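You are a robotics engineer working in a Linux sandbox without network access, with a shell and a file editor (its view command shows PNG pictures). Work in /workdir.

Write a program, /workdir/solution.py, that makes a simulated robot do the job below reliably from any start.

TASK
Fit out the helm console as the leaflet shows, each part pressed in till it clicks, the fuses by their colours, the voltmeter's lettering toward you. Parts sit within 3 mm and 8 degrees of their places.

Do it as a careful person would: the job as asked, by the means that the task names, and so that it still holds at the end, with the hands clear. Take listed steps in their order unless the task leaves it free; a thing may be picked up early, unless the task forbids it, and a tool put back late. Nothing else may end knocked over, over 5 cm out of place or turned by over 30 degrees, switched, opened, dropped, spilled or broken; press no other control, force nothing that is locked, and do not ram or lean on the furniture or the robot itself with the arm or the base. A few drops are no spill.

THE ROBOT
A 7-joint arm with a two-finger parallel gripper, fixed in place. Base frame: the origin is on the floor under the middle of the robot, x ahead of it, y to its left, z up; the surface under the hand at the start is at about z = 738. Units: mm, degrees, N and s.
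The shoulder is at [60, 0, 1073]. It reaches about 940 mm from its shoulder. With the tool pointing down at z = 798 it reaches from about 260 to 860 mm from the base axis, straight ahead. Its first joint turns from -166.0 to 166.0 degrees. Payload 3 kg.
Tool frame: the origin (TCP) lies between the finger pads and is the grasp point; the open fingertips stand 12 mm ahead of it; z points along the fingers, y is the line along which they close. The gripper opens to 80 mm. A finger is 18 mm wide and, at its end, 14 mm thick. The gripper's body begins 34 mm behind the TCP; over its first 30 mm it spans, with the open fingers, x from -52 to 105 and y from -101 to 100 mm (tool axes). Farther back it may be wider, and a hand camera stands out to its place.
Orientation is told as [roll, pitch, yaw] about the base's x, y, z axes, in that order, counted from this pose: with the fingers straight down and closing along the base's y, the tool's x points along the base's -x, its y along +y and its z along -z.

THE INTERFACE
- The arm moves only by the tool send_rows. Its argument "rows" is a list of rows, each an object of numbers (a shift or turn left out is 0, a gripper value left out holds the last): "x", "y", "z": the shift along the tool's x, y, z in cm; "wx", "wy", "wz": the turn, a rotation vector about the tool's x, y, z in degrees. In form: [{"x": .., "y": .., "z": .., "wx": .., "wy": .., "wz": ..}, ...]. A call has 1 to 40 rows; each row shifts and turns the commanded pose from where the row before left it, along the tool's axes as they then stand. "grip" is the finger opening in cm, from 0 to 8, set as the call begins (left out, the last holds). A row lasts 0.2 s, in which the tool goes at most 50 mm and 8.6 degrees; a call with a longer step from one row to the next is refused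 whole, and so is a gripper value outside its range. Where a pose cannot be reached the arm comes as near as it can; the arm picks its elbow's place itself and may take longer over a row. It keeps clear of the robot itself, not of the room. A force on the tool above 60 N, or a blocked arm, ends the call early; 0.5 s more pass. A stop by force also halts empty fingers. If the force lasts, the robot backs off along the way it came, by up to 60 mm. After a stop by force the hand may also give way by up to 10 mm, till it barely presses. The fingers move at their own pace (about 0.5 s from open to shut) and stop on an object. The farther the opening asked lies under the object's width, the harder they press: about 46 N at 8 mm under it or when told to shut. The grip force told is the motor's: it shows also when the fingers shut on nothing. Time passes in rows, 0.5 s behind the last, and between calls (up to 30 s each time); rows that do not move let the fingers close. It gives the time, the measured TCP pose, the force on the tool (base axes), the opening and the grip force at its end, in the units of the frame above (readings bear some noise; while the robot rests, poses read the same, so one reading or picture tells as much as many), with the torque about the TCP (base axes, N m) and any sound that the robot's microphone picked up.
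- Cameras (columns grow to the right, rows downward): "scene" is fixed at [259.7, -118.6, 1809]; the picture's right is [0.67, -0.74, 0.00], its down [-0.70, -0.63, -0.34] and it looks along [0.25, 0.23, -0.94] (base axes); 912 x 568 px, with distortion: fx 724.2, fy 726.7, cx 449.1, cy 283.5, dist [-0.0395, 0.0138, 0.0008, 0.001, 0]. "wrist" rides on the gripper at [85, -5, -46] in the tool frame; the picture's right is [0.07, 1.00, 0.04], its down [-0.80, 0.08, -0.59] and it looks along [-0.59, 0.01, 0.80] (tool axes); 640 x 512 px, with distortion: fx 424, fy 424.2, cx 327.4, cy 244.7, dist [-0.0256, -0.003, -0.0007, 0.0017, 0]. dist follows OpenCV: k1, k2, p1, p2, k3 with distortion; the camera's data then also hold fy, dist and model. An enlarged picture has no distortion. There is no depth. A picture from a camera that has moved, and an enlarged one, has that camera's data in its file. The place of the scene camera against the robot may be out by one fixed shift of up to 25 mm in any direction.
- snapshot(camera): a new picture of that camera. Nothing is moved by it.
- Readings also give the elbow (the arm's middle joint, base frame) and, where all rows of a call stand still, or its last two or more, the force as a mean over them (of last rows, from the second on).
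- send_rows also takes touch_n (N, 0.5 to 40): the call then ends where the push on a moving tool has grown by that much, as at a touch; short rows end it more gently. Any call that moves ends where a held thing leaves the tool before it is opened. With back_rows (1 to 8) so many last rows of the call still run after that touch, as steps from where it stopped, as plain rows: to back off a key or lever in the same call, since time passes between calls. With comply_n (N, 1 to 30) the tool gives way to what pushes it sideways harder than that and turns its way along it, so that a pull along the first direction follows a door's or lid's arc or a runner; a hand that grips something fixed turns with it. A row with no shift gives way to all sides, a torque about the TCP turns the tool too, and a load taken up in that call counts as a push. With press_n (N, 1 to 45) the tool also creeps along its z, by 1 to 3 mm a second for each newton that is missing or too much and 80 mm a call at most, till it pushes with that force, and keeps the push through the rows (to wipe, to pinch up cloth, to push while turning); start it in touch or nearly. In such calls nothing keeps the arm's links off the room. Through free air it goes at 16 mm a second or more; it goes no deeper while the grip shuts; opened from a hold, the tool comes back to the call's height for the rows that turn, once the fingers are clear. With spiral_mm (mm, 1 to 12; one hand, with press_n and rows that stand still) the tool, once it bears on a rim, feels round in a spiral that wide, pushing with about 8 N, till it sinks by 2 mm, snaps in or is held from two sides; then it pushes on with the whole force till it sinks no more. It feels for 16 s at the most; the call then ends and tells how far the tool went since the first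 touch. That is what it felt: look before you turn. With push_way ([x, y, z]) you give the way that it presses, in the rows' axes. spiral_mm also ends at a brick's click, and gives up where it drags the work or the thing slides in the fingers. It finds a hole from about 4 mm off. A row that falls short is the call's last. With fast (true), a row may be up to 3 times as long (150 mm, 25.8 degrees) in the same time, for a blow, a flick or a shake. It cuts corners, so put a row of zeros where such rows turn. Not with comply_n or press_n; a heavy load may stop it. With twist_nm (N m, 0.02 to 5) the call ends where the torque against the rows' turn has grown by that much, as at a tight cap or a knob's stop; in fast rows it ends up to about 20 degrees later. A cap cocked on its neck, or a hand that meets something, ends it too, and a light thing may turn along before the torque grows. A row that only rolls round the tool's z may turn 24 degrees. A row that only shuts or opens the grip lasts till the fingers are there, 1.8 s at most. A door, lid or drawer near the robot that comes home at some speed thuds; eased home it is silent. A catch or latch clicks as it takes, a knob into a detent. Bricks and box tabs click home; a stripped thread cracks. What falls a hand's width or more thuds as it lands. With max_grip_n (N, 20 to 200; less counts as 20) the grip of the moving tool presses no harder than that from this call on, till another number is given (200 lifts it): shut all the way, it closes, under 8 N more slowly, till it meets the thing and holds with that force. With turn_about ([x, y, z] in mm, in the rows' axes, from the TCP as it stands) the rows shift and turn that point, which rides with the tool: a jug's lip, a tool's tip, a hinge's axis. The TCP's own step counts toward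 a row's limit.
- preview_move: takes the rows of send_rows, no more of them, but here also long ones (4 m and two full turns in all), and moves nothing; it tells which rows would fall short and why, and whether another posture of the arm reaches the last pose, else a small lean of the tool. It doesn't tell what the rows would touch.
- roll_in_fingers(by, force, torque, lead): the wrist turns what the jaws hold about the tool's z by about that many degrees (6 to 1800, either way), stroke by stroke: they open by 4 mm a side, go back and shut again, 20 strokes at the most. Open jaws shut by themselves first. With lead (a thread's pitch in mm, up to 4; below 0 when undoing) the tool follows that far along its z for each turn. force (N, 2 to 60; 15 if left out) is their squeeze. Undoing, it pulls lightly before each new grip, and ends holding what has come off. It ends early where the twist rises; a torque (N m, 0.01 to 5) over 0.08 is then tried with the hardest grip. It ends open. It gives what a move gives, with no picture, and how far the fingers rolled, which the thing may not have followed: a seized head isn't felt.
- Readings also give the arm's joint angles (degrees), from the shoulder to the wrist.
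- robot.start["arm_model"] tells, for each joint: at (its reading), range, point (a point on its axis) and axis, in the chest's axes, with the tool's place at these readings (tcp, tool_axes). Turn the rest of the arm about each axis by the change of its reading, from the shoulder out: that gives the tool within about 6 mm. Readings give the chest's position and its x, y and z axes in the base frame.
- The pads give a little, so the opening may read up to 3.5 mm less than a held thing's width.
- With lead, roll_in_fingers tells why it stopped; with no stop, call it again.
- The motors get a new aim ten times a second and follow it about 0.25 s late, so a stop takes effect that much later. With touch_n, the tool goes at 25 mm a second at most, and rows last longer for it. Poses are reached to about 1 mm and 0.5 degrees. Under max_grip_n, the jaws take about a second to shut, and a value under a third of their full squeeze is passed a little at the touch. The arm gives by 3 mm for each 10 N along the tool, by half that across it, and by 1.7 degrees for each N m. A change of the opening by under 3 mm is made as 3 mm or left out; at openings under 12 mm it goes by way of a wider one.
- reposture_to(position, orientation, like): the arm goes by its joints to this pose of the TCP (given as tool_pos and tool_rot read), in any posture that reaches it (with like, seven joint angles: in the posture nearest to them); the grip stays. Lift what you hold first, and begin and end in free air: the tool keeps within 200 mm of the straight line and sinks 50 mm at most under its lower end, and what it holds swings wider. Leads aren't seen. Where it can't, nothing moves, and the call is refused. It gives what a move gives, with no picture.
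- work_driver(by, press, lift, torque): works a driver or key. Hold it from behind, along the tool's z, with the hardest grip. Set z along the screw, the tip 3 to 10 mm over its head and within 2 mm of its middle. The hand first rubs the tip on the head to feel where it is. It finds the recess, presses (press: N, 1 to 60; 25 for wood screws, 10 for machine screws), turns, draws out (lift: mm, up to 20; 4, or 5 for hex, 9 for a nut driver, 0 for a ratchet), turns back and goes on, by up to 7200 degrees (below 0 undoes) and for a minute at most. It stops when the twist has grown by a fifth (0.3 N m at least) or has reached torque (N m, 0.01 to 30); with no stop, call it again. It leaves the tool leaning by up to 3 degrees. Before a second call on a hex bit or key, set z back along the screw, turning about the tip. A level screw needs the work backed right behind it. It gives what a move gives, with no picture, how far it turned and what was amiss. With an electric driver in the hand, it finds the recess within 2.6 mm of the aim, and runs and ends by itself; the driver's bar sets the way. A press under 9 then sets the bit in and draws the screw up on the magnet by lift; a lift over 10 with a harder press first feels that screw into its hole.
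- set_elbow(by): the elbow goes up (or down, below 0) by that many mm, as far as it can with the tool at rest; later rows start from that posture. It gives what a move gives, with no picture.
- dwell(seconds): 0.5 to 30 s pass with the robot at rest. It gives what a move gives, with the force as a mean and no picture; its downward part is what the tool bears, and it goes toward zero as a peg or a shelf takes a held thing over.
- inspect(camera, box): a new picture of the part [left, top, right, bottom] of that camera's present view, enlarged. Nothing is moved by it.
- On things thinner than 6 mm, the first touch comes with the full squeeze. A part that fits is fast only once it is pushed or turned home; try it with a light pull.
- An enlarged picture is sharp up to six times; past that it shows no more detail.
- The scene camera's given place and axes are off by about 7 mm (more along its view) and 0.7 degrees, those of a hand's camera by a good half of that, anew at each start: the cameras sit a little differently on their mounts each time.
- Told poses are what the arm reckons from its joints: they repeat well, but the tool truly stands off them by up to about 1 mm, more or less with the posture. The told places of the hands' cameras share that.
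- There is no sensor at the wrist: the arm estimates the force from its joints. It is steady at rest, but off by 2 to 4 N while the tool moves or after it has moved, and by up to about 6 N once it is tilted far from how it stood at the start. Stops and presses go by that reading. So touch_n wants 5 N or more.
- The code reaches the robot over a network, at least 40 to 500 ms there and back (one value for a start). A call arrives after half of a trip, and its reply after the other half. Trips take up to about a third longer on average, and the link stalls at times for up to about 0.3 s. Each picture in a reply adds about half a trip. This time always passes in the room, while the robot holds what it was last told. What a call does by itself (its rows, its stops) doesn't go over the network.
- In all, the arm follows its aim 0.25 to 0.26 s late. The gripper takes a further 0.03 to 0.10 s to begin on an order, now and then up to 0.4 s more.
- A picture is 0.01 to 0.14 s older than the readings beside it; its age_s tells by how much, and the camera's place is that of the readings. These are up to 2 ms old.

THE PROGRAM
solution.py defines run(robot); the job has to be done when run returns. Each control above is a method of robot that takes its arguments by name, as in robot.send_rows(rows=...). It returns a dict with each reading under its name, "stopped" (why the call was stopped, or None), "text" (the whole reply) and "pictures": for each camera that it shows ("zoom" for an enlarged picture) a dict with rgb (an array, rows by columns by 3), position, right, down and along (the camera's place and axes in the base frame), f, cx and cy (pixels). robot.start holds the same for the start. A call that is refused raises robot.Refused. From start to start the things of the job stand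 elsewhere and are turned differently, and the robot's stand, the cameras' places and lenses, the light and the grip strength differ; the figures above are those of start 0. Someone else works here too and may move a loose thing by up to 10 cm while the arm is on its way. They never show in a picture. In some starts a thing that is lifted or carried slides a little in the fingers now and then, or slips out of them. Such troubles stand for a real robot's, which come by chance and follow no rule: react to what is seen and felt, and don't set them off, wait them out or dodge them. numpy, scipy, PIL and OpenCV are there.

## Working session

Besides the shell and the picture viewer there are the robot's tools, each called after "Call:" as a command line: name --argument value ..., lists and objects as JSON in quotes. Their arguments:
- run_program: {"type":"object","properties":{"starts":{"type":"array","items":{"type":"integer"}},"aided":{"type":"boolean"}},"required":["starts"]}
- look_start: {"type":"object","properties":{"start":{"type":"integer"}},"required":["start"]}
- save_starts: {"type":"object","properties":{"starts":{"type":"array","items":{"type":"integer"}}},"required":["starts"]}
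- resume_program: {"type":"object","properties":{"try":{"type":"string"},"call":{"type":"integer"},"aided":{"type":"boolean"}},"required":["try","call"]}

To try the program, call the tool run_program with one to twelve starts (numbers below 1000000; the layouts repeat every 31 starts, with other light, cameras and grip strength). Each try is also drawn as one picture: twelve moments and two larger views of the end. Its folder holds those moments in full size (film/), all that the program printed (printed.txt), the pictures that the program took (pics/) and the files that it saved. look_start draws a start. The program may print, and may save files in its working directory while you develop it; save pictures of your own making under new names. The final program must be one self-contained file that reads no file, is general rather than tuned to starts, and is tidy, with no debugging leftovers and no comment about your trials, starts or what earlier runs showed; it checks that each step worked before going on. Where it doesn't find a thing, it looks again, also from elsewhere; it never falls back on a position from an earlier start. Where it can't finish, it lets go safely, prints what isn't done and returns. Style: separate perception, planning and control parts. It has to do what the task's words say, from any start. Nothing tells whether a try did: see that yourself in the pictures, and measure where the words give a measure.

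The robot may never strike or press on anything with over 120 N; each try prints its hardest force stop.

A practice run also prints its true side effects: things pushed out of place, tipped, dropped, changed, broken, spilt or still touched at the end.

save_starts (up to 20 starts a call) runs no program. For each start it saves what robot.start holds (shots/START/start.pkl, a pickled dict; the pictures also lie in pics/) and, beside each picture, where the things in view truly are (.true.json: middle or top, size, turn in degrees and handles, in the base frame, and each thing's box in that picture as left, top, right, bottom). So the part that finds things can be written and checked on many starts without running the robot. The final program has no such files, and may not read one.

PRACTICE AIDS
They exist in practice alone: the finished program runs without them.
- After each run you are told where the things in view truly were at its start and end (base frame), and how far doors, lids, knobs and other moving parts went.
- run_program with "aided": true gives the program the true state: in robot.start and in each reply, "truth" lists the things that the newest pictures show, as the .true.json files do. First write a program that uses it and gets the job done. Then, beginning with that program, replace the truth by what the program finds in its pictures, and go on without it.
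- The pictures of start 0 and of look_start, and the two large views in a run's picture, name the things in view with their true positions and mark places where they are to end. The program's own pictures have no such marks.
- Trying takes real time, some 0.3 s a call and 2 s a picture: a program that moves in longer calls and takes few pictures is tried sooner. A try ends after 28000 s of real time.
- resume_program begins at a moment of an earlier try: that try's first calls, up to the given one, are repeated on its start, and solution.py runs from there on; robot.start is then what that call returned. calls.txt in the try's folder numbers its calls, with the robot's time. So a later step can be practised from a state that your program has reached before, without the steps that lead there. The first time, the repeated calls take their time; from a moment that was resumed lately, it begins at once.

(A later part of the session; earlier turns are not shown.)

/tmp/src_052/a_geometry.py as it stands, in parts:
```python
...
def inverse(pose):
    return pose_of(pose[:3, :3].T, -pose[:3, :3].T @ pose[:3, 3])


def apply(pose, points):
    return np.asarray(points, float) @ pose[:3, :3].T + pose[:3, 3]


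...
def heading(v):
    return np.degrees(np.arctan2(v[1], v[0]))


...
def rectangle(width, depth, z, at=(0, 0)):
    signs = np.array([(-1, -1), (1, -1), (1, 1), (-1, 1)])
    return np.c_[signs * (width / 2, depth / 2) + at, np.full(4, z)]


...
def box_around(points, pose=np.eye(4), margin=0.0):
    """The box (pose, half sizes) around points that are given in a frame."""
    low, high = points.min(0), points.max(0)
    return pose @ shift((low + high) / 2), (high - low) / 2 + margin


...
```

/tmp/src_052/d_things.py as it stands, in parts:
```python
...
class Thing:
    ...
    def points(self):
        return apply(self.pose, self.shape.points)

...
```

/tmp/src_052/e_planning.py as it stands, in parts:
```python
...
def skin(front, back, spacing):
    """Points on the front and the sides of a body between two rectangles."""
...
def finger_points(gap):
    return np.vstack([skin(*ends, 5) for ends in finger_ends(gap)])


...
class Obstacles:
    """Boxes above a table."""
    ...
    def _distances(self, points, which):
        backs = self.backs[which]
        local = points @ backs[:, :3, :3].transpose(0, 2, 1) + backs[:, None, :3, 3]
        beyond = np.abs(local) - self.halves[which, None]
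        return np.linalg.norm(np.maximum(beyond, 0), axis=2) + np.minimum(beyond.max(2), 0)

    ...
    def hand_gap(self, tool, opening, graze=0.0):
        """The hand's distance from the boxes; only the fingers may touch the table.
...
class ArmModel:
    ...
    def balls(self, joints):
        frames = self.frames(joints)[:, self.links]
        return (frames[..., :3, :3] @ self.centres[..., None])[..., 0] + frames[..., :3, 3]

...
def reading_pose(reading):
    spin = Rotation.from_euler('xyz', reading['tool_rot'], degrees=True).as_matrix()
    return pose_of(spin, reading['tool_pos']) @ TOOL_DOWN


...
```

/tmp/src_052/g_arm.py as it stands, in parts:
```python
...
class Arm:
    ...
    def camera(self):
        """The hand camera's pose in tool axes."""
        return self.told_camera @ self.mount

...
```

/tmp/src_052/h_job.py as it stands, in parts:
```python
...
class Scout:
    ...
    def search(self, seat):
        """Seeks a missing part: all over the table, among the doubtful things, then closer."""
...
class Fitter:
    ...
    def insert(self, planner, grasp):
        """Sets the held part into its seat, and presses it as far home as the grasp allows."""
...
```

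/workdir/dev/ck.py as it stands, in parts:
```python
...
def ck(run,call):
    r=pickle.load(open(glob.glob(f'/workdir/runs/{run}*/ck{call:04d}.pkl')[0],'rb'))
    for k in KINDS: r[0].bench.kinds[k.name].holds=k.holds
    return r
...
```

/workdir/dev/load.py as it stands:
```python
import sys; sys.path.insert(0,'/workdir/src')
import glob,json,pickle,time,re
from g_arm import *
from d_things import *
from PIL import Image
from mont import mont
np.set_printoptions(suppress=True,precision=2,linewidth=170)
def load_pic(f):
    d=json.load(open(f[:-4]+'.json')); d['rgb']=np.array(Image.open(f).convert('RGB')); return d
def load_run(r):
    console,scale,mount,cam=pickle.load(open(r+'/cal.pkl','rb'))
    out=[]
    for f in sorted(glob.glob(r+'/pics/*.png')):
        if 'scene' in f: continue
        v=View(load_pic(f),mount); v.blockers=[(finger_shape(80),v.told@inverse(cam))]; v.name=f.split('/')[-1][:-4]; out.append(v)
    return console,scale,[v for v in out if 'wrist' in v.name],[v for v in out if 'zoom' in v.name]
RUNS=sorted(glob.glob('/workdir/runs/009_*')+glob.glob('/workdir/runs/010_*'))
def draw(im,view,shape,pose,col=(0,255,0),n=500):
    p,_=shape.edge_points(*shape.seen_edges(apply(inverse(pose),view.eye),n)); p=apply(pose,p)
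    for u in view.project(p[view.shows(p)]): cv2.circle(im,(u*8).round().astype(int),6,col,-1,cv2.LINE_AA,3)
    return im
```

View /tmp/m.png

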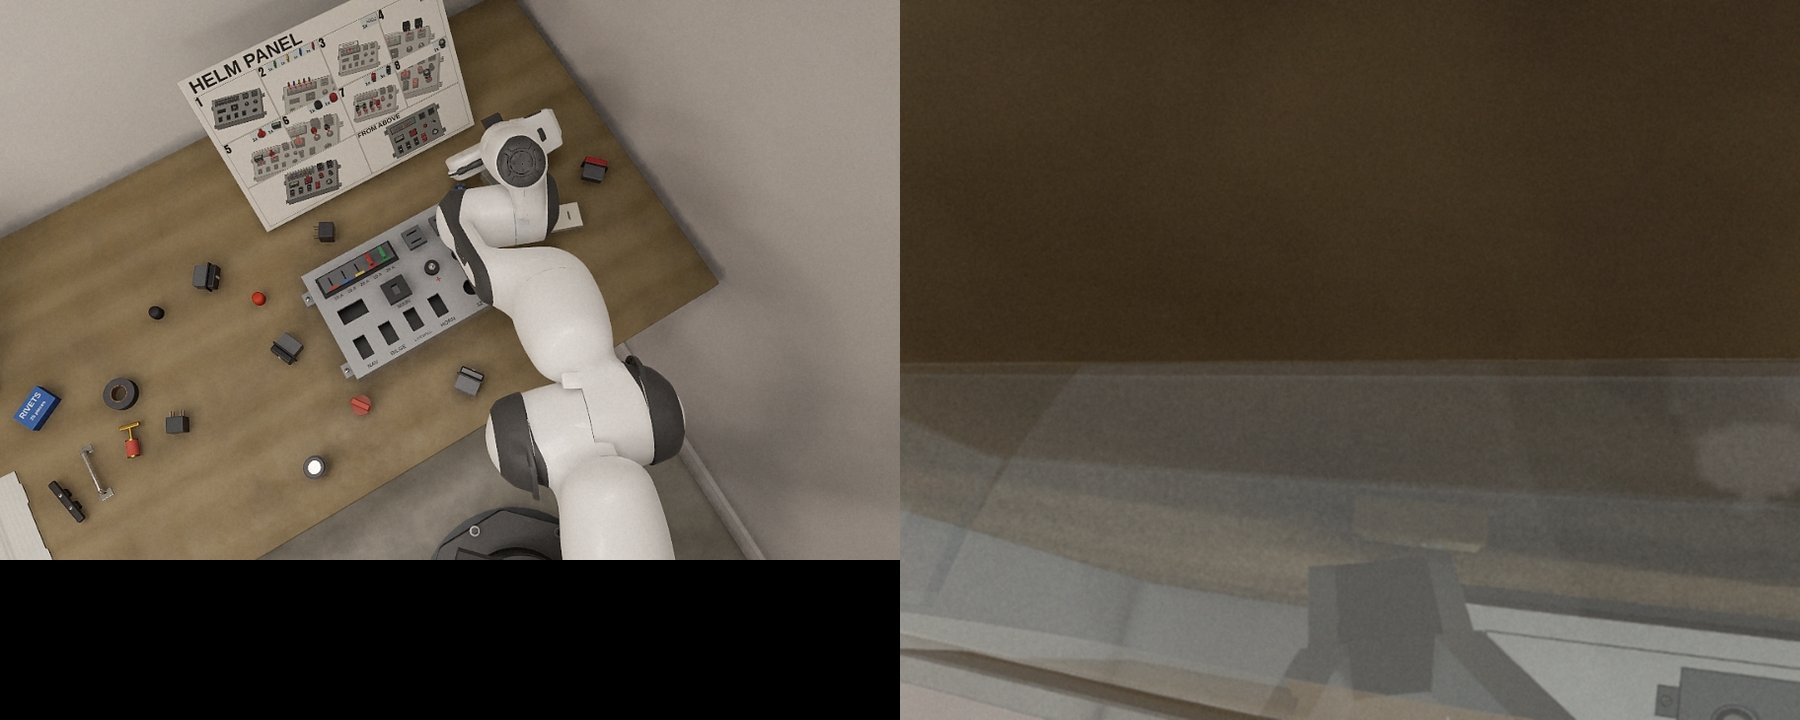

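Call:
resume_program --try "052_start277" --call 224

```text
start 277: the program ran to its end; ended at 383 s after 2 calls; force stops 0; side effects: hp fuse2 is still touched; picture: runs/058_start277/film.png
truly, at the start (base frame, mm): lamp rocker middle [421.0, 268.0, 751.0], turned 172.0 degrees; lamp rocker middle [394.0, 570.0, 751.0], turned -20.0 degrees; lamp rocker middle [475.0, 743.0, 751.0], turned 103.0 degrees; horn rocker middle [846.0, 148.0, 751.0], turned -179.0 degrees; voltmeter middle [641.0, 202.0, 753.0], turned 4.0 degrees; power outlet barrel middle [226.0, 465.0, 759.0], turned 159.0 degrees; main switch grip middle [338.0, 426.0, 755.0], turned 171.0 degrees; cube relay middle [605.0, 575.0, 753.0], turned 106.0 degrees; cube relay middle [234.0, 702.0, 753.0], turned 22.0 degrees; terminal boot middle [463.0, 645.0, 749.0], turned 175.0 degrees; terminal boot middle [394.0, 804.0, 749.0], turned -49.0 degrees; blade fuse middle [728.0, 320.0, 741.0], turned 131.0 degrees; blade fuse middle [753.0, 370.0, 741.0], turned 11.0 degrees; blade fuse middle [872.0, 306.0, 741.0], turned -116.0 degrees; blade fuse middle [582.0, 178.0, 741.0], turned 96.0 degrees; blade fuse middle [722.0, 227.0, 754.0], turned 116.0 degrees
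truly, at the end (base frame, mm): lamp rocker middle [421.0, 268.0, 751.0], turned 172.0 degrees; lamp rocker middle [394.0, 570.0, 751.0], turned -20.0 degrees; lamp rocker middle [475.0, 743.0, 751.0], turned 103.0 degrees; horn rocker middle [846.0, 148.0, 751.0], turned -179.0 degrees; power outlet barrel middle [226.0, 465.0, 759.0], turned 159.0 degrees; main switch grip middle [338.0, 426.0, 755.0], turned 171.0 degrees; cube relay middle [605.0, 575.0, 753.0], turned 106.0 degrees; cube relay middle [234.0, 702.0, 753.0], turned 22.0 degrees; terminal boot middle [463.0, 645.0, 749.0], turned 175.0 degrees; terminal boot middle [394.0, 804.0, 749.0], turned -49.0 degrees; blade fuse middle [872.0, 306.0, 741.0], turned -116.0 degrees; blade fuse middle [565.0, 477.0, 794.0], turned -45.0 degrees; blade fuse middle [582.0, 460.0, 794.0], turned -45.0 degrees; fuse cover middle [824.0, 287.0, 753.0], turned -37.0 degrees; spare fuse block middle [722.0, 227.0, 745.0], turned -64.0 degrees; leaflet middle [799.0, 593.0, 872.0], turned -45.0 degrees
time_s: 382.6
tool_pos: [881.9, 302.6, 760.3]
tool_rot: [-14.9, -29.9, 45.4]
force: [-0.5, -2.9, 8.3]
torque: [0.09, 0.08, 0.17]
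finger_gap: 0.0
finger_force: 27.5
joint angles: [21.8, 83.3, -3.4, 40.1, 1.6, 23.6, -20.3]
elbow: [362.0, 116.0, 1028.1]
joints allow a turn about the tool's z of: [150.0, -200.0]
chest position: [-0.4, -0.1, 1072.9]
chest axes: [[1.0, 0.0, 0.0003], [0.0, 1.0, 0.0001], [-0.0003, -0.0001, 1.0]]
```

```bash
cd /workdir; cat dev/ck.py; ls runs/053_start277/*.pkl | head -8; cat > /tmp/t1.py <<'E'
import sys; sys.path.insert(0,'/workdir/dev')
from ck import *
job,=ck('053_start277',162)
b=job.bench
for t in b.loose:
    if t.kind and t.kind.name=='cover':
        print(t.middle, t.points[:,2].min(), t.points[:,2].max(), b.table_z, heading(t.pose[:3,0]), t.shape.high*2); cov=t
for pos,rot in (([881.9, 302.6, 760.3],[-14.9, -29.9, 45.4]),([849.3, 324.9, 759.8],[-14.9, -30.6, 45.6])):
    T=reading_pose({'tool_pos':pos,'tool_rot':rot})
    o=Obstacles(0,[box_around(s,cov.pose) for s in cov.shape.solids])
    P=apply(T,HAND_POINTS); d=o._distances(P,slice(None)).min(0); i=d.argmin()
    print('hand',d[i],HAND_POINTS[i],P[i], 'lowest',P[P[:,2].argmin()], HAND_POINTS[P[:,2].argmin()])
    F=apply(T,finger_points(0)); d=o._distances(F,slice(None)).min(0); i=d.argmin(); print('finger',d[i],F[i], F[:,2].min())
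    print('eye', apply(T, job.arm.camera[:3,3]), job.arm.camera[:3,3])
    oo=Obstacles.of(b); print(oo.hand_gap(T,0))
for j in ([21.8, 83.3, -3.4, 40.1, 1.6, 23.6, -20.3],[25.3, 74.2, -4.6, 58.1, 1.4, 14.3, -17.3]):
    m=job.arm.model; c=m.balls(np.array(j))[0]; d=oo._distances(c,slice(None)).min(0)-m.radii; print(d.round(), (c[:,2]-m.radii-b.table_z).round())
E
python3 /tmp/t1.py; grep -n "^\[1[67][0-9]\]" runs/053_start277/log.txt | cut -c1-170 | sed -n 1,30p
```

```text
from load import *
import h_job, types
from h_job import *
sys.modules['sol']=h_job
def ck(run,call):
    r=pickle.load(open(glob.glob(f'/workdir/runs/{run}*/ck{call:04d}.pkl')[0],'rb'))
    for k in KINDS: r[0].bench.kinds[k.name].holds=k.holds
    return r
lean=lambda T: round(angle_between(T[:3,2],-Z))
class Refused(Exception): pass
runs/053_start277/ck0027.pkl
runs/053_start277/ck0116.pkl
runs/053_start277/ck0162.pkl
runs/053_start277/ck0176.pkl
runs/053_start277/ck0211.pkl
runs/053_start277/ck0262.pkl
runs/053_start277/ck0283.pkl
runs/053_start277/ck0329.pkl
[823.84 287.11 753.16] 739.1369077735393 767.1921474755796 739.1395949382764 142.61477825672847 [135.33  34.79  56.1 ]
hand 7.775110893861978 [ 19.5   25.79 -34.  ] [836.88 304.89 773.31] lowest [791.62 245.94 750.8 ] [ 94.66  12.5  -48.31]
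finger 11.220998260152122 [880.42 277.63 773.16] 742.6399248112344
eye [804.38 235.42 763.4 ] [ 87.1   -6.04 -53.92]
-1.2273525754384123
hand 5.747622475663119 [ 19.5   36.11 -34.  ] [797.99 334.86 770.16] lowest [759.3  268.02 749.03] [ 94.66  12.5  -48.31]
finger 9.009047176412649 [847.8  299.82 772.43] 742.1384711716404
eye [772.   257.43 761.65] [ 87.1   -6.04 -53.92]
5.747622475663119
[347. 306. 257. 216. 287. 243. 187. 157. 128.  78.  46.  69.  87. 119. 150.  59.  99.  45.] [286. 301. 224. 218. 294. 253. 212. 194. 173. 135.  87.  90. 115. 144. 173.  87. 127.  73.]
[371. 351. 293. 261. 322. 271. 208. 176. 140.  81.  25.  64.  86. 117. 144.  58.  97.  41.] [315. 350. 277. 268. 338. 288. 238. 214. 185. 139.  83.  87. 113. 142. 171.  86. 125.  71.]
173:[160]     send  [566.  476.4 815.9] F [ 0.5 -2.8  6.1] gap 0.0  
174:[161]     send {'grip': 0.0} [566.  476.4 816. ] F [ 0.4 -2.8  6.1] gap 0.0  
175:[162]     send  [565.4 477.2 878.2] F [ 0.6 -0.5 -1. ] gap 0.0  
176:[162] END press None
177:[162] SEAT red fuse True
178:[162] PLAN yellow fuse [310.  156.3 -37.7] up [-1. -0.  0.] ('drag', 33, array([-49.4,  34. ,   0. ]), False) 24.3 s
179:[162] BEGIN drag
180:[163]     send {'grip': 0.0} [565.3 477.3 878. ] F [ 0.7 -0.5 -0.9] gap 0.0  
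181:[164]     repo  [863.1 297.3 824.3] F [-0.2  1.  -0.2] gap 0.0  
182:[166] ADD None None [310.2  89.9 -17.6] 0.0 [10.9 62.5 90. ]
183:[167] CONFIRM fuse True [0. 0. 0. 0. 0. 0.]
184:[168]     send {'touch_n': 8} [874.2 300.8 798.4] F [ 0.3 -1.3 -1.1] gap 0.0  
185:[169]     send {'touch_n': 7} [882.2 302.8 774.1] F [ 0.6 -3.   2.9] gap 0.0  
186:[170]     send {'touch_n': 6} [882.4 303.2 761. ] F [ 3.1 -2.5  1.6] gap 0.0 stopped in row 14: touch 
187:[171]     send  [881.9 303.1 760.3] F [-0.4 -4.5  8.2] gap 0.0  
188:[172]     send {'touch_n': 20} [833.2 335.4 760.4] F [ 3.9 -6.3 10.1] gap 0.0  
189:[173]     send  [833.6 337.5 765.9] F [ 1.5 -2.6  0.5] gap 0.0  
190:[174]     send  [815.5 332.1 827.5] F [ 1.  -1.4  0.1] gap 0.0  
191:[174] SCAN [251.8 147.6 -34.1] ()
192:[175]     repo  [764.9 319.4 943.6] F [ 0.3  2.  -0.3] gap 0.0  
193:[176] ADD None None [279.3 271.5 -27.1] 0.0 [27.2  6.7 52.3]
194:[176] END drag None
195:[176] SCAN [-544.  -120.   -40.5] (400, (-60, 60))
196:[177]     repo  [449.7 629.9 996.6] F [-2.2  0.   0. ] gap 0.0  
197:[178]     repo  [  37.7  700.2 1058.8] F [ 1.5 -0.5  0.3] gap 0.0  
198:[179] SCAN [-544.   166.   -40.6] (400, (-60, 60))
```

```bash
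cd /workdir; python3 - <<'E'
from PIL import Image
a=Image.open('runs/052_start277/film/02_70s.png'); b=Image.open('runs/052_start277/film/09_546s.png'); c=Image.open('runs/052_start277/film/01_27s.png'); print(a.size)
s=a.size[0]/320
im=Image.new('RGB',(1800,600))
for k,(p,box) in enumerate(((a,(25,85,105,165)),(b,(165,80,245,160)),(c,(80,50,160,130)))):
    im.paste(p.crop([int(v*s) for v in box]).resize((600,600),Image.LANCZOS),(600*k,0))
im.save('/tmp/m.png')
E
cat >> /tmp/t1.py <<'E'
fine=np.vstack([skin(rectangle(39, 196, -34), rectangle(63, 206, -92), 1.5)])
for s in np.linspace(0,1.2,13):
    T=reading_pose({'tool_pos':np.array([881.9, 302.6, 760.3])*(1-s)+s*np.array([849.3, 324.9, 759.8]),'tool_rot':[-14.9, -30.3, 45.5]})
    print(round(s,1), round(o.gap(apply(T,fine)),1), round(o.gap(apply(T,HAND_POINTS)),1))
print(apply(inverse(T), apply(cov.pose, cov.shape.solids[0])))
E
python3 /tmp/t1.py | tail -22
```

```text
(640, 400)
[371. 351. 293. 261. 322. 271. 208. 176. 140.  81.  25.  64.  86. 117. 144.  58.  97.  41.] [315. 350. 277. 268. 338. 288. 238. 214. 185. 139.  83.  87. 113. 142. 171.  86. 125.  71.]
0.0 7.5 7.5
0.1 7.3 7.4
0.2 7.1 7.2
0.3 7.0 7.0
0.4 6.8 6.9
0.5 6.6 6.7
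0.6 6.4 6.6
0.7 6.3 6.4
0.8 6.1 6.3
0.9 5.9 6.1
1.0 5.7 5.9
1.1 5.6 5.7
1.2 5.4 5.5
[[ 25.72 -76.11  29.34]
 [ 40.19  51.49 -13.36]
 [ 70.    42.85 -29.09]
 [ 55.53 -84.75  13.62]
 [ 11.62 -82.32   6.02]
 [ 26.09  45.29 -36.68]
 [ 55.89  36.64 -52.41]
 [ 41.42 -90.96  -9.7 ]]
```

View /tmp/m.png

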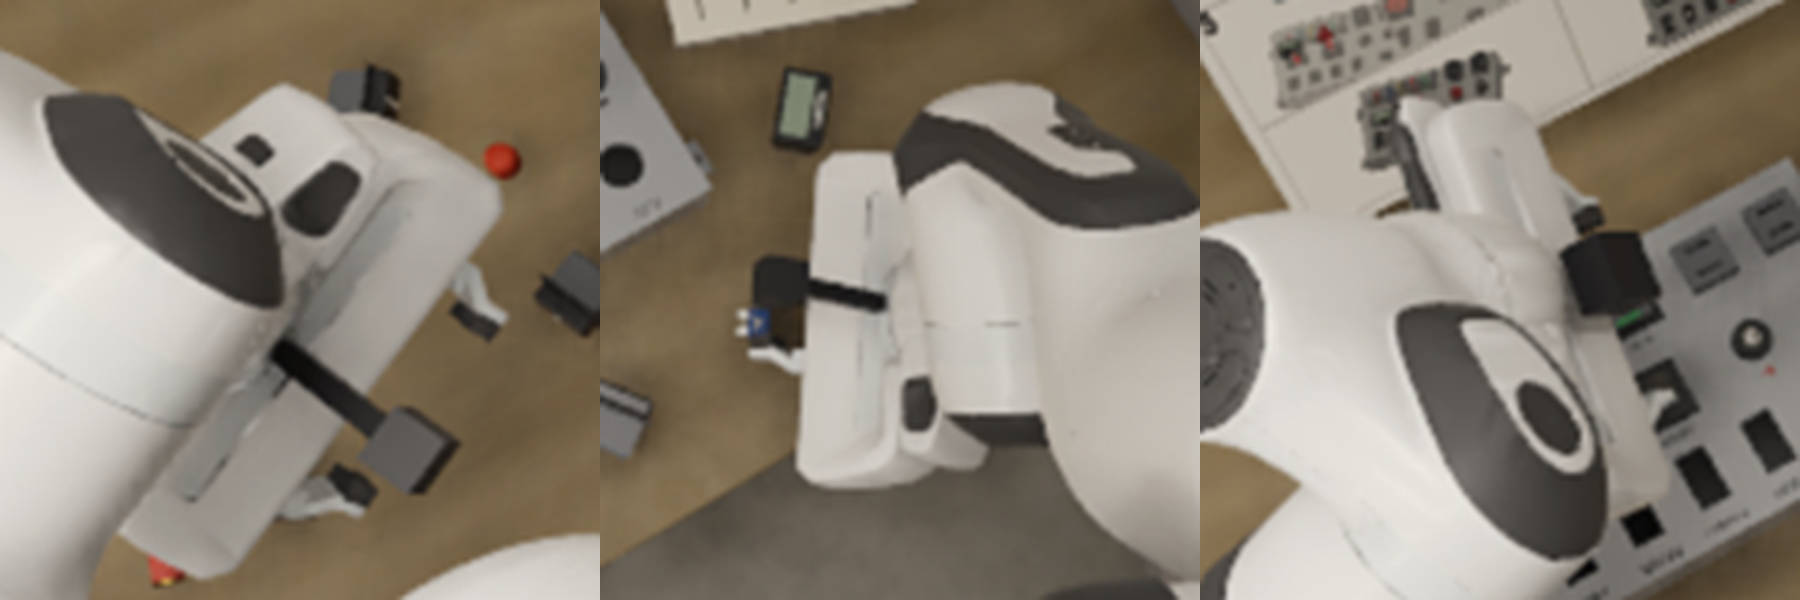

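```bash
cd /workdir; cat > solution.py <<'E'
import numpy as np
from scipy.spatial.transform import Rotation
def run(robot):
    s=robot.start
    R=Rotation.from_euler('xyz',s['tool_rot'],degrees=True).as_matrix()@np.diag([-1,1,-1.])
    w=np.array([-49.4,34,0])@R/10/12
    for k in range(14):
        r=robot.send_rows(rows=[dict(zip('xyz',w.tolist()))],touch_n=20)
        t=robot.snapshot(camera='wrist')['truth']
        print(k,r['tool_pos'],r['tool_rot'],r['force'],r['stopped'],[(x['name'][:6],x.get('middle'),x.get('turn')) for x in t if 'middle' in x and x['middle'][0]>790 and 'fuse' in x['name']])
    print(t[0])
E
```

```text
(no output)
```

Call:
resume_program --try "052_start277" --call 224 --aided true

```text
start 277: the program ran to its end; ended at 395 s after 28 calls; force stops 1, the hardest at 60 N; side effects: hp fuse2 is still touched; picture: runs/059_start277/film.png
truly, at the start (base frame, mm): lamp rocker middle [421.0, 268.0, 751.0], turned 172.0 degrees; lamp rocker middle [394.0, 570.0, 751.0], turned -20.0 degrees; lamp rocker middle [475.0, 743.0, 751.0], turned 103.0 degrees; horn rocker middle [846.0, 148.0, 751.0], turned -179.0 degrees; voltmeter middle [641.0, 202.0, 753.0], turned 4.0 degrees; power outlet barrel middle [226.0, 465.0, 759.0], turned 159.0 degrees; main switch grip middle [338.0, 426.0, 755.0], turned 171.0 degrees; cube relay middle [605.0, 575.0, 753.0], turned 106.0 degrees; cube relay middle [234.0, 702.0, 753.0], turned 22.0 degrees; terminal boot middle [463.0, 645.0, 749.0], turned 175.0 degrees; terminal boot middle [394.0, 804.0, 749.0], turned -49.0 degrees; blade fuse middle [728.0, 320.0, 741.0], turned 131.0 degrees; blade fuse middle [753.0, 370.0, 741.0], turned 11.0 degrees; blade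 fuse middle [872.0, 306.0, 741.0], turned -116.0 degrees; blade fuse middle [582.0, 178.0, 741.0], turned 96.0 degrees; blade fuse middle [722.0, 227.0, 754.0], turned 116.0 degrees
truly, at the end (base frame, mm): lamp rocker middle [421.0, 268.0, 751.0], turned 172.0 degrees; lamp rocker middle [394.0, 570.0, 751.0], turned -20.0 degrees; lamp rocker middle [475.0, 743.0, 751.0], turned 103.0 degrees; horn rocker middle [846.0, 148.0, 751.0], turned -179.0 degrees; power outlet barrel middle [226.0, 465.0, 759.0], turned 159.0 degrees; main switch grip middle [338.0, 426.0, 755.0], turned 171.0 degrees; cube relay middle [605.0, 575.0, 753.0], turned 106.0 degrees; cube relay middle [234.0, 702.0, 753.0], turned 22.0 degrees; terminal boot middle [463.0, 645.0, 749.0], turned 175.0 degrees; terminal boot middle [394.0, 804.0, 749.0], turned -49.0 degrees; blade fuse middle [753.0, 370.0, 741.0], turned 11.0 degrees; blade fuse middle [818.0, 344.0, 741.0], turned -115.0 degrees; blade fuse middle [565.0, 477.0, 794.0], turned -45.0 degrees; blade fuse middle [582.0, 460.0, 794.0], turned -45.0 degrees; fuse cover middle [824.0, 287.0, 753.0], turned -37.0 degrees; spare fuse block middle [722.0, 227.0, 745.0], turned -64.0 degrees
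0 [878.1, 303.6, 760.2] [-15.1, -30.2, 45.3] [7.0, -2.5, 10.0] None []
1 [874.1, 306.0, 760.3] [-15.0, -30.1, 45.3] [5.9, -3.7, 7.6] None []
2 [870.8, 308.9, 760.7] [-15.1, -30.1, 45.3] [6.2, -3.2, 8.4] None []
3 [866.0, 312.6, 760.3] [-15.1, -30.1, 45.4] [6.1, -4.9, 6.0] None []
4 [862.4, 314.8, 760.6] [-15.1, -30.1, 45.3] [5.4, -5.9, 6.7] None []
5 [858.5, 316.0, 761.0] [-14.9, -30.1, 45.2] [2.8, -2.0, 1.9] stopped in row 1: the force on the tool passed its limit at 60 N (the readings are from after the stop); the commanded pose is now the measured one []
6 [854.8, 319.4, 761.5] [-15.0, -30.2, 45.3] [3.6, -1.9, 0.6] None []
7 [850.6, 323.0, 761.3] [-15.0, -30.2, 45.3] [2.1, -3.4, 0.6] None []
8 [846.9, 324.8, 761.3] [-15.0, -30.2, 45.2] [2.3, -3.2, 0.4] None []
9 [842.7, 327.8, 761.2] [-15.0, -30.2, 45.2] [3.0, -4.7, 1.7] None []
10 [838.1, 331.1, 761.1] [-15.0, -30.2, 45.3] [4.2, -4.6, 1.7] None []
11 [833.9, 333.3, 761.4] [-15.0, -30.2, 45.3] [1.6, -2.5, 1.4] None []
12 [830.3, 336.0, 761.1] [-15.0, -30.2, 45.3] [2.2, -3.0, 0.7] None []
13 [826.0, 338.8, 761.3] [-15.0, -30.2, 45.2] [2.6, -2.8, 1.2] None []
{'name': 'lamp rocker', 'centre': [421.0, 268.0, 751.0], 'size': [25.0, 46.0, 39.0], 'yaw': 172.0, 'tilt': 84, 'foot_top_z': [736.0, 765.0]}
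```

```bash
cd /workdir; cat > /tmp/drags.py <<'E'
import glob,re
rows=[]
for f in sorted(glob.glob('/workdir/runs/0[345]*/log.txt')):
    L=open(f).read().split('\n'); plans=[]; cur=None
    for l in L:
        if ' PLAN ' in l and "'drag'" in l: plans.append(l)
        if 'BEGIN drag' in l: cur=[plans[-1]]
        elif cur is not None:
            cur.append(l)
            if 'END drag' in l or 'SETBACK' in l:
                p=cur[0]; 
                m=re.search(r"PLAN (\w+ \w+).*\('drag', (\d+), array\((.*?)\)(, \w+)?",p)
                stops=[re.search(r'limit at (\d+)',x).group(1) for x in cur if 'limit at' in x]
                drawn=[x for x in cur if "'touch_n': 20" in x or "'touch_n': 15" in x]
                print(f.split('/')[3],p.split()[0],m.groups() if m else p[:80],stops,'|',l[:50], '|', 'touch' if any('stopped' in x for x in drawn) else '')
                cur=None
E
python3 /tmp/drags.py | cut -c1-170; grep -h "limit at" runs/0[45]*/log.txt | grep -o "limit at [0-9]*" | awk '{print $3}' | sort -n | tr '\n' ' '
```

```text
030_start175 [494] ('red fuse', '0', '[-29.9,  -1.9,  -0. ]', None) [] | [509] END drag None | 
030_start175 [509] ('red fuse', '0', '[29.9,  1.9,  0. ]', None) [] | [524] END drag None | 
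030_start175 [524] ('red fuse', '0', '[-29.8,   3.4,  -0. ]', None) [] | [539] END drag None | 
030_start175 [539] ('red fuse', '0', '[29.8, -3.4,  0. ]', None) [] | [554] END drag None | 
030_start175 [554] ('red fuse', '0', '[-28.8,   8.5,  -0. ]', None) [] | [569] END drag None | 
030_start175 [569] ('red fuse', '0', '[-29.8,   3.4,  -0. ]', None) [] | [584] END drag None | 
030_start175 [584] ('red fuse', '0', '[29.8, -3.4,  0. ]', None) [] | [599] END drag None | 
030_start175 [599] ('red fuse', '0', '[-28.8,   8.5,  -0. ]', None) [] | [614] END drag None | 
030_start175 [614] ('red fuse', '0', '[-26.9,  13.4,  -0. ]', None) [] | [629] END drag None | 
030_start175 [629] ('red fuse', '0', '[-28.8,   8.5,  -0. ]', None) [] | [638] SETBACK the fingertips missed the part | 
030_start175 [641] ('red fuse', '0', '[ 3.4, 29.8,  0. ]', None) [] | [650] SETBACK the fingertips missed the part | 
030_start175 [653] ('red fuse', '0', '[ 24.1, -17.8,   0. ]', None) [] | [668] END drag None | 
030_start175 [668] ('red fuse', '0', '[-27.5, -12. ,  -0. ]', None) ['60'] | [683] END drag None | 
030_start175 [683] ('clear cover', '0', '[-59.9,  -3.7,  -0. ]', None) [] | [698] END drag None | 
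030_start182 [531] ('clear cover', '21', '[-38.7,  45.8,  -0. ]', None) [] | [539] SETBACK the part has moved | 
030_start182 [542] ('clear cover', '21', '[-38.7,  45.8,  -0. ]', None) [] | [557] END drag None | 
030_start183 [464] ('red fuse', '0', '[-22.4, -19.9,  -0. ]', None) [] | [479] END drag None | 
030_start184 [480] ('yellow fuse', '33', '[-48.9, -34.8,   0. ]', None) [] | [495] END drag None | 
030_start184 [648] ('red fuse', '0', '[28.9,  8. , -0. ]', None) [] | [663] END drag None | 
030_start185 [480] ('clear cover', '30', '[-47.9,  36.2,  -0. ]', None) [] | [488] SETBACK the part has moved | 
030_start185 [2627] ('black rocker', '0', '[-12.2, 239.7,   0.1]', None) [] | [2642] END drag None | 
030_start185 [2703] ('red rocker', '15', '[-29.4, -95.6,  -0. ]', None) [] | [2718] END drag None | 
031_start188 [421] ('red fuse', '0', '[ 22.2, -55.7,  -0. ]', None) [] | [436] END drag None | 
031_start190 [414] ('clear cover', '0', '[-14.5, -26.3,  -0. ]', None) [] | [429] END drag None | 
031_start190 [810] ('red rocker', '47', '[-94.6,  32.3,   0. ]', None) [] | [825] END drag None | 
031_start192 [334] ('red fuse', '0', '[ 58.8, -11.8,   0. ]', None) [] | [350] END drag None | 
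031_start193 [282] ('yellow fuse', '0', '[  79.8, -138.7,   -0.3]', None) [] | [299] END drag None | 
031_start194 [386] ('clear cover', '15', '[-58.7,  12.5,   0. ]', None) [] | [401] END drag None | 
031_start194 [783] ('black rocker', '0', '[-18.5,  23.7,   0. ]', None) [] | [798] END drag None | 
031_start195 [706] ('red switch', '15', '[-28.8,   8.5,   0. ]', None) [] | [722] END drag None | 
031_start196 [402] ('clear cover', '0', '[ 6.8, 29.2,  0. ]', None) [] | [418] END drag None | 
031_start197 [194] ('yellow fuse', '15', '[-55.6,  22.6,   0. ]', None) [] | [210] END drag None | 
031_start197 [703] ('black rocker', '0', '[ 178. , -160.9,   -0.2]', None) [] | [718] END drag None | 
034_start188 [290] ('red fuse', '0', '[ 22.3, -55.7,  -0. ]', None) [] | [305] END drag None | 
037_start187 [441] ('clear cover', '30', '[-24.7, -17.1,  -0. ]', None) [] | [457] END drag None | 
037_start187 [585] ('black relay', '0', '[ 5.6, 59.7,  0. ]', None) [] | [600] END drag None | 
037_start188 [377] ('red fuse', '0', '[ 22.3, -55.7,  -0. ]', None) ['60'] | [392] END drag None | 
037_start198 [465] ('clear cover', '0', '[-115.3,  110.9,   -0.1]', None) [] | [480] END drag None | 
038_start203 [543] ('black relay', '0', '[-36.2,  93.2,  -0.1]', None) [] | [558] END drag None | 
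038_start204 [431] ('clear cover', '15', '[ 13.2, -58.5,   0. ]', None) [] | [446] END drag None | 
038_start205 [769] ('black rocker', '47', '[-99.4,  11.2,   0. ]', None) [] | [785] END drag None | 
038_start205 [922] ('black rocker', '0', '[ 16.6, -25. ,  -0. ]', None) [] | [939] END drag None | 
038_start206 [399] ('clear cover', '0', '[-59.9,  -3.8,   0.1]', None) [] | [414] END drag None | 
60 60 60 60 60 60 60 60 60 62 62 63 65 65 66 70 71 98 165 Traceback (most recent call last):
  File "/tmp/drags.py", line 7, in <module>
    if 'BEGIN drag' in l: cur=[plans[-1]]
                               ~~~~~^^^^
IndexError: list index out of range
```

```bash
cd /workdir; sed -i "s/cur=\[plans\[-1\]\]/cur=[plans[-1] if plans else '[0] none']/" /tmp/drags.py; python3 /tmp/drags.py | cut -c1-170 | awk '$1>"038_start206"'; grep -H "limit at" runs/0[345]*/log.txt | sed 's/runs.//; s/.log.txt//; s/the force on the tool passed its//; s/(the readings.*//' | cut -c1-170
```

```text
038_start208 [0] [0] none [] | [654] END drag None | 
038_start208 [0] [0] none [] | [669] END drag None | 
038_start208 [0] [0] none [] | [684] END drag None | 
038_start209 [201] ('yellow fuse', '0', '[-47. , -37.3,  -0. ]', None) [] | [216] END drag None | 
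038_start209 [372] ('red fuse', '0', '[98.9, 14.7,  0.1]', None) [] | [387] END drag None | 
038_start213 [383] ('clear cover', '21', '[-38.7,  45.9,   0. ]', None) [] | [398] END drag None | touch
038_start213 [398] ('clear cover', '21', '[-38.7,  45.9,   0. ]', None) [] | [414] END drag None | 
038_start213 [414] ('clear cover', '21', '[-38.7,  45.9,   0. ]', None) [] | [429] END drag None | 
038_start213 [429] ('clear cover', '30', '[-38.7,  45.9,   0. ]', None) [] | [444] END drag None | 
038_start213 [444] ('clear cover', '30', '[-38.7,  45.9,   0. ]', None) [] | [459] END drag None | touch
038_start213 [459] ('clear cover', '30', '[-38.7,  45.9,   0. ]', None) [] | [474] END drag None | 
038_start213 [474] ('clear cover', '30', '[-38.7,  45.9,   0. ]', None) [] | [489] END drag None | 
038_start213 [489] ('clear cover', '30', '[-38.7,  45.9,   0. ]', None) [] | [504] END drag None | touch
038_start213 [504] ('clear cover', '30', '[-38.7,  45.9,   0. ]', None) [] | [519] END drag None | 
038_start213 [519] ('clear cover', '30', '[-17.6,  98.4,   0.1]', None) [] | [534] END drag None | 
038_start213 [534] ('clear cover', '30', '[-30.1,  51.9,   0.1]', None) [] | [549] END drag None | 
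038_start213 [549] ('clear cover', '30', '[-34.4,  93.9,   0.1]', None) [] | [564] END drag None | 
038_start213 [564] ('clear cover', '30', '[-34.4,  93.9,   0.1]', None) [] | [580] END drag None | 
038_start213 [580] ('clear cover', '30', '[-50.2,  86.5,   0.1]', None) [] | [596] END drag None | touch
038_start213 [596] ('clear cover', '30', '[-50.2,  86.5,   0.1]', None) [] | [611] END drag None | 
038_start213 [611] ('clear cover', '30', '[-50.2,  86.5,   0.1]', None) [] | [627] END drag None | 
039_start213 [383] ('clear cover', '21', '[-38.7,  45.9,   0. ]', ', False') [] | [399] SETBACK the part did not come along | 
039_start213 [401] ('clear cover', '45', '[-38.7,  45.9,   0. ]', ', np') [] | [414] END drag None | 
040_start208 [0] [0] none [] | [82] END drag None | 
040_start208 [0] [0] none [] | [95] END drag None | 
040_start208 [0] [0] none [] | [108] END drag None | 
040_start208 [0] [0] none [] | [121] END drag None | 
040_start208 [0] [0] none [] | [134] END drag None | 
040_start208 [0] [0] none [] | [147] END drag None | 
040_start208 [0] [0] none [] | [161] SETBACK the part did not come along | 
040_start213 [0] [0] none [] | [84] END drag None | 
040_start213 [0] [0] none [] | [97] END drag None | 
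040_start213 [0] [0] none [] | [110] END drag None | 
040_start213 [0] [0] none [] | [123] END drag None | 
040_start213 [0] [0] none [] | [136] END drag None | 
040_start213 [0] [0] none [] | [149] END drag None | 
040_start213 [0] [0] none [] | [162] END drag None | 
040_start213 [0] [0] none [] | [178] END drag None | 
041_start215 [231] ('yellow fuse', '33', '[-49.4,  34. ,  -0. ]', ', False') [] | [245] END drag None | 
041_start215 [405] ('red fuse', '0', '[12.4, 27.3, -0. ]', ', False') [] | [420] END drag None | 
041_start218 [407] ('clear cover', '30', '[-24.7, -17. ,  -0. ]', ', False') [] | [423] END drag None | 
041_start218 [793] ('black rocker', '0', '[ 2.9, 29.9,  0. ]', ', False') [] | [808] END drag None | 
041_start219 [380] ('red fuse', '0', '[ 22.2, -55.8,  -0.1]', ', False') [] | [395] END drag None | 
041_start221 [431] ('clear cover', '0', '[-14.4, -26.3,  -0. ]', ', False') [] | [446] END drag None | 
041_start221 [851] ('red rocker', '47', '[-100. ,   -2.3,    0. ]', ', False') [] | [866] END drag None | 
041_start223 [400] ('red fuse', '0', '[ 98.1, -19.5,  -0. ]', ', np') [] | [416] END drag None | 
041_start225 [435] ('clear cover', '15', '[-55.7,  22.4,   0. ]', ', False') [] | [450] END drag None | 
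041_start225 [823] ('black rocker', '0', '[-18.5,  23.6,   0. ]', ', False') [] | [838] END drag None | 
042_start216 [371] ('clear cover', '30', '[-67.8,  73.5,  -0.1]', ', False') [] | [387] END drag None | 
042_start216 [816] ('black rocker', '15', '[-11.4, 239.7,  -0.1]', ', False') [] | [832] END drag None | 
042_start216 [902] ('red rocker', '15', '[ -20.3, -158.7,    0. ]', ', False') [] | [917] END drag None | 
042_start226 [614] ('red switch', '15', '[-28.8,   8.4,   0. ]', ', np') [] | [630] SETBACK the part did not come along | 
042_start227 [443] ('clear cover', '0', '[ 6.7, 29.2, -0. ]', ', np') [] | [458] END drag None | 
042_start228 [229] ('yellow fuse', '15', '[-58.6,  12.7,  -0. ]', ', False') [] | [244] END drag None | 
042_start228 [822] ('black rocker', '0', '[ 177.6, -161.4,   -0. ]', ', False') [] | [838] END drag None | 
042_start229 [490] ('clear cover', '0', '[-115.1,  111.1,   -0.1]', ', np') [] | [505] END drag None | 
042_start230 [770] ('black rocker', '0', '[-28.2,  10.2,   0. ]', ', False') [] | [785] END drag None | 
042_start234 [635] ('black relay', '0', '[ -24.7, -158.1,   -0. ]', ', np') [] | [650] END drag None | 
042_start235 [429] ('clear cover', '15', '[ 13.3, -58.5,   0. ]', ', np') [] | [437] SETBACK the part has moved | 
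042_start235 [472] ('clear cover', '30', '[ 13.3, -58.5,   0. ]', ', np') [] | [480] SETBACK the part has moved | 
042_start236 [798] ('black rocker', '47', '[-99.4,  10.9,   0. ]', ', False') [] | [814] END drag None | 
044_start227 [398] ('clear cover', '0', '[ 6.8, 29.2, -0. ]', ', False') [] | [412] END drag None | 
044_start235 [428] ('clear cover', '15', '[ 13.3, -58.5,  -0. ]', ', False') [] | [442] END drag None | 
044_start237 [415] ('clear cover', '0', '[-59.9,  -3.9,   0. ]', ', False') [] | [429] END drag None | 
044_start239 [857] ('black rocker', '33', '[-26.1,  14.7,  -0. ]', ', np') [] | [872] END drag None | 
044_start240 [188] ('yellow fuse', '0', '[-52.7, -28.6,   0. ]', ', False') [] | [202] END drag None | 
044_start240 [336] ('red fuse', '0', '[100. ,  -2.6,  -0.1]', ', False') [] | [350] END drag None | 
044_start244 [419] ('clear cover', '21', '[-38.8,  45.8,   0. ]', ', False') [] | [433] END drag None | 
044_start244 [433] ('clear cover', '15', '[-15.1,  25.9,   0. ]', ', False') [] | [448] SETBACK the part did not come along | 
044_start244 [450] ('clear cover', '30', '[-19.4,  22.9,   0. ]', ', np') [] | [462] END drag None | 
044_start246 [181] ('yellow fuse', '30', '[-92.7, 130.4,   0.2]', ', False') [] | [195] END drag None | 
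044_start246 [334] ('red fuse', '0', '[21.1, 21.4, -0. ]', ', False') [] | [348] END drag None | 
046_start254 [629] ('red fuse', '0', '[-12.1, -58.8,  -0.1]', ', False') [] | [644] END drag None | 
048_start267 [774] ('black rocker', '45', '[-99.4,  10.9,   0. ]', ', np') [] | [789] END drag None | 
049_start265 [509] ('black relay', '0', '[ -51.8, -151.4,    0. ]', ', np') [] | [523] END drag None | 
050_start265 [133] ('green fuse', '53', '[-51.7,  85.6,   0. ]', ', np') [] | [148] SETBACK the part did not come along | 
050_start265 [150] ('green fuse', '54', '[-124.6,  100.4,    0. ]', ', False') [] | [166] END drag None | 
053_start277 [162] ('yellow fuse', '33', '[-49.4,  34. ,   0. ]', ', False') [] | [176] END drag None | 
053_start277 [329] ('red fuse', '0', '[12.5, 27.3,  0. ]', ', False') [] | [343] END drag None | 
030_start175:[676]     send {'touch_n': 6} [430.4 605.4 776.4] F [-0.3 -1.5  0.1] gap 0.0 stopped in row 10:  limit at 60 N 
030_start181:[781]     send {'touch_n': 6} [421.7 210.9 765. ] F [-0.7 -0.1  0.9] gap 29.9 stopped in row 11:  limit at 60 N 
030_start183:[1371]     send {'grip': 0.0} [551.5 372.9 794.1] F [1.  1.7 4.2] gap 39.5 stopped in row 1:  limit at 60 N 
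030_start183:[2318]     send {'touch_n': 6} [164.1 487.4 761.6] F [-0.6 -0.5 -1. ] gap 35.8 stopped in row 10:  limit at 60 N 
030_start184:[1702]     send {'grip': 0.0} [525.  349.7 791.6] F [ 0.8  1.1 -1.6] gap 23.8 stopped in row 1:  limit at 60 N 
031_start197:[289]     send {'touch_n': 6} [420.1 212.3 761.3] F [-0.2 -0.4  0.6] gap 17.8 stopped in row 9:  limit at 60 N 
034_start188:[232]     send  [420.3 519.7 818.1] F [-1.7  0.9  1.6] gap 18.9 stopped in row 5:  limit at 63 N 
034_start193:[216]     send  [349.8 580.4 802.6] F [-0.1  1.7 -1.1] gap 18.0 stopped in row 3:  limit at 60 N 
037_start188:[237]     send  [433.5 511.4 828.3] F [-0.8  0.9  2.4] gap 0.0 stopped in row 7:  limit at 60 N 
037_start188:[276]     send  [420.7 519.7 818. ] F [-3.5 -1.6  2.5] gap 18.9 stopped in row 4:  limit at 60 N 
037_start188:[385]     send {'touch_n': 6} [523.1 289.4 766.2] F [ 1.7 -1.1  0.2] gap 9.9 stopped in row 11:  limit at 60 N 
037_start198:[442]     send  [367.2 497.4 816. ] F [-4.2 -1.2  8.2] gap 10.2 stopped in row 6:  limit at 62 N 
038_start203:[752]     send  [578.3 -90.7 797.4] F [ 2.3 -1.5  1. ] gap 19.2 stopped in row 5:  limit at 60 N 
038_start208:[516]     send  [652.7  46.6 833.5] F [-0.2  2.8  2.3] gap 0.0 stopped in row 3:  limit at 82 N 
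041_start220:[611]     send {'grip': 3.6} [501.5 160.4 784.3] F [ 0.8 -2.9 -1. ] gap 36.0 stopped in row 1:  limit at 60 N 
041_start221:[650]     send {'grip': 3.71} [630.2 156.4 798.4] F [-2.  -2.4  0.6] gap 37.2 stopped in row 1:  limit at 60 N 
041_start223:[208]     send  [529.5 421.3 802.6] F [-2.8 -3.1  4.4] gap 19.5 stopped in row 2:  limit at 65 N 
041_start224:[669]     send  [425.8 437.2 796. ] F [-1.2 -2.4  3.7] gap 20.4 stopped in row 5:  limit at 98 N 
041_start225:[416]     send  [575.5 528.1 803.4] F [-3.2  0.1  1.8] gap 18.7 stopped in row 3:  limit at 60 N 
042_start227:[197]     send  [438.6 501.1 806.7] F [ 0.4  1.6 -0.5] gap 24.1 stopped in row 3:  limit at 165 N 
042_start230:[156]     send  [526.3 389.3 804.7] F [-2.3 -0.9  3.2] gap 17.3 stopped in row 5:  limit at 63 N 
042_start230:[298]     send  [496.7 424.  804.2] F [ 0.1 -1.   2. ] gap 17.3 stopped in row 3:  limit at 71 N 
044_start237:[472]     send {'touch_n': 6} [222.9 346.1 760.5] F [-1.3 -1.1  0. ] gap 26.9 stopped in row 10:  limit at 60 N 
044_start238:[550]     send  [405.7 478.5 785.6] F [-4.5 -3.7 10.6] gap 30.2 stopped in row 5:  limit at 65 N 
044_start239:[381]     send  [650.8 196.2 809.8] F [0.3 0.3 0. ] gap 18.6 stopped in row 3:  limit at 60 N 
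044_start243:[87]     send {'grip': 3.07} [ 502.6 -124.8  755.7] F [1.  0.3 0.9] gap 21.2 stopped in row 1:  limit at 62 N 
044_start243:[236]     send  [667.8 164.5 810.1] F [ 4.6  5.4 -1.2] gap 18.0 stopped in row 2:  limit at 60 N 
044_start243:[311]     send  [665.2 189.1 810.1] F [ 2.6  3.5 -2.2] gap 18.0 stopped in row 4:  limit at 60 N 
044_start243:[397]     send  [663.2 213.2 810.2] F [1.8 2.6 3.7] gap 18.0 stopped in row 3:  limit at 66 N 
049_start262:[108]     send  [462.7 443.2 802.4] F [0.9 0.5 1.6] gap 19.2 stopped in row 3:  limit at 60 N 
049_start269:[721]     send {'grip': 3.66} [405.  478.7 794.2] F [-0.7 -1.   0.4] gap 36.2 stopped in row 1:  limit at 60 N 
053_start276:[497]     send  [514.1 411.4 829.1] F [0.2 0.4 0.7] gap 0.0 stopped in row 3:  limit at 62 N 
053_start276:[577]     send  [544.5 375.9 828.9] F [-0.9  1.3  0.9] gap 0.0 stopped in row 3:  limit at 70 N 
```

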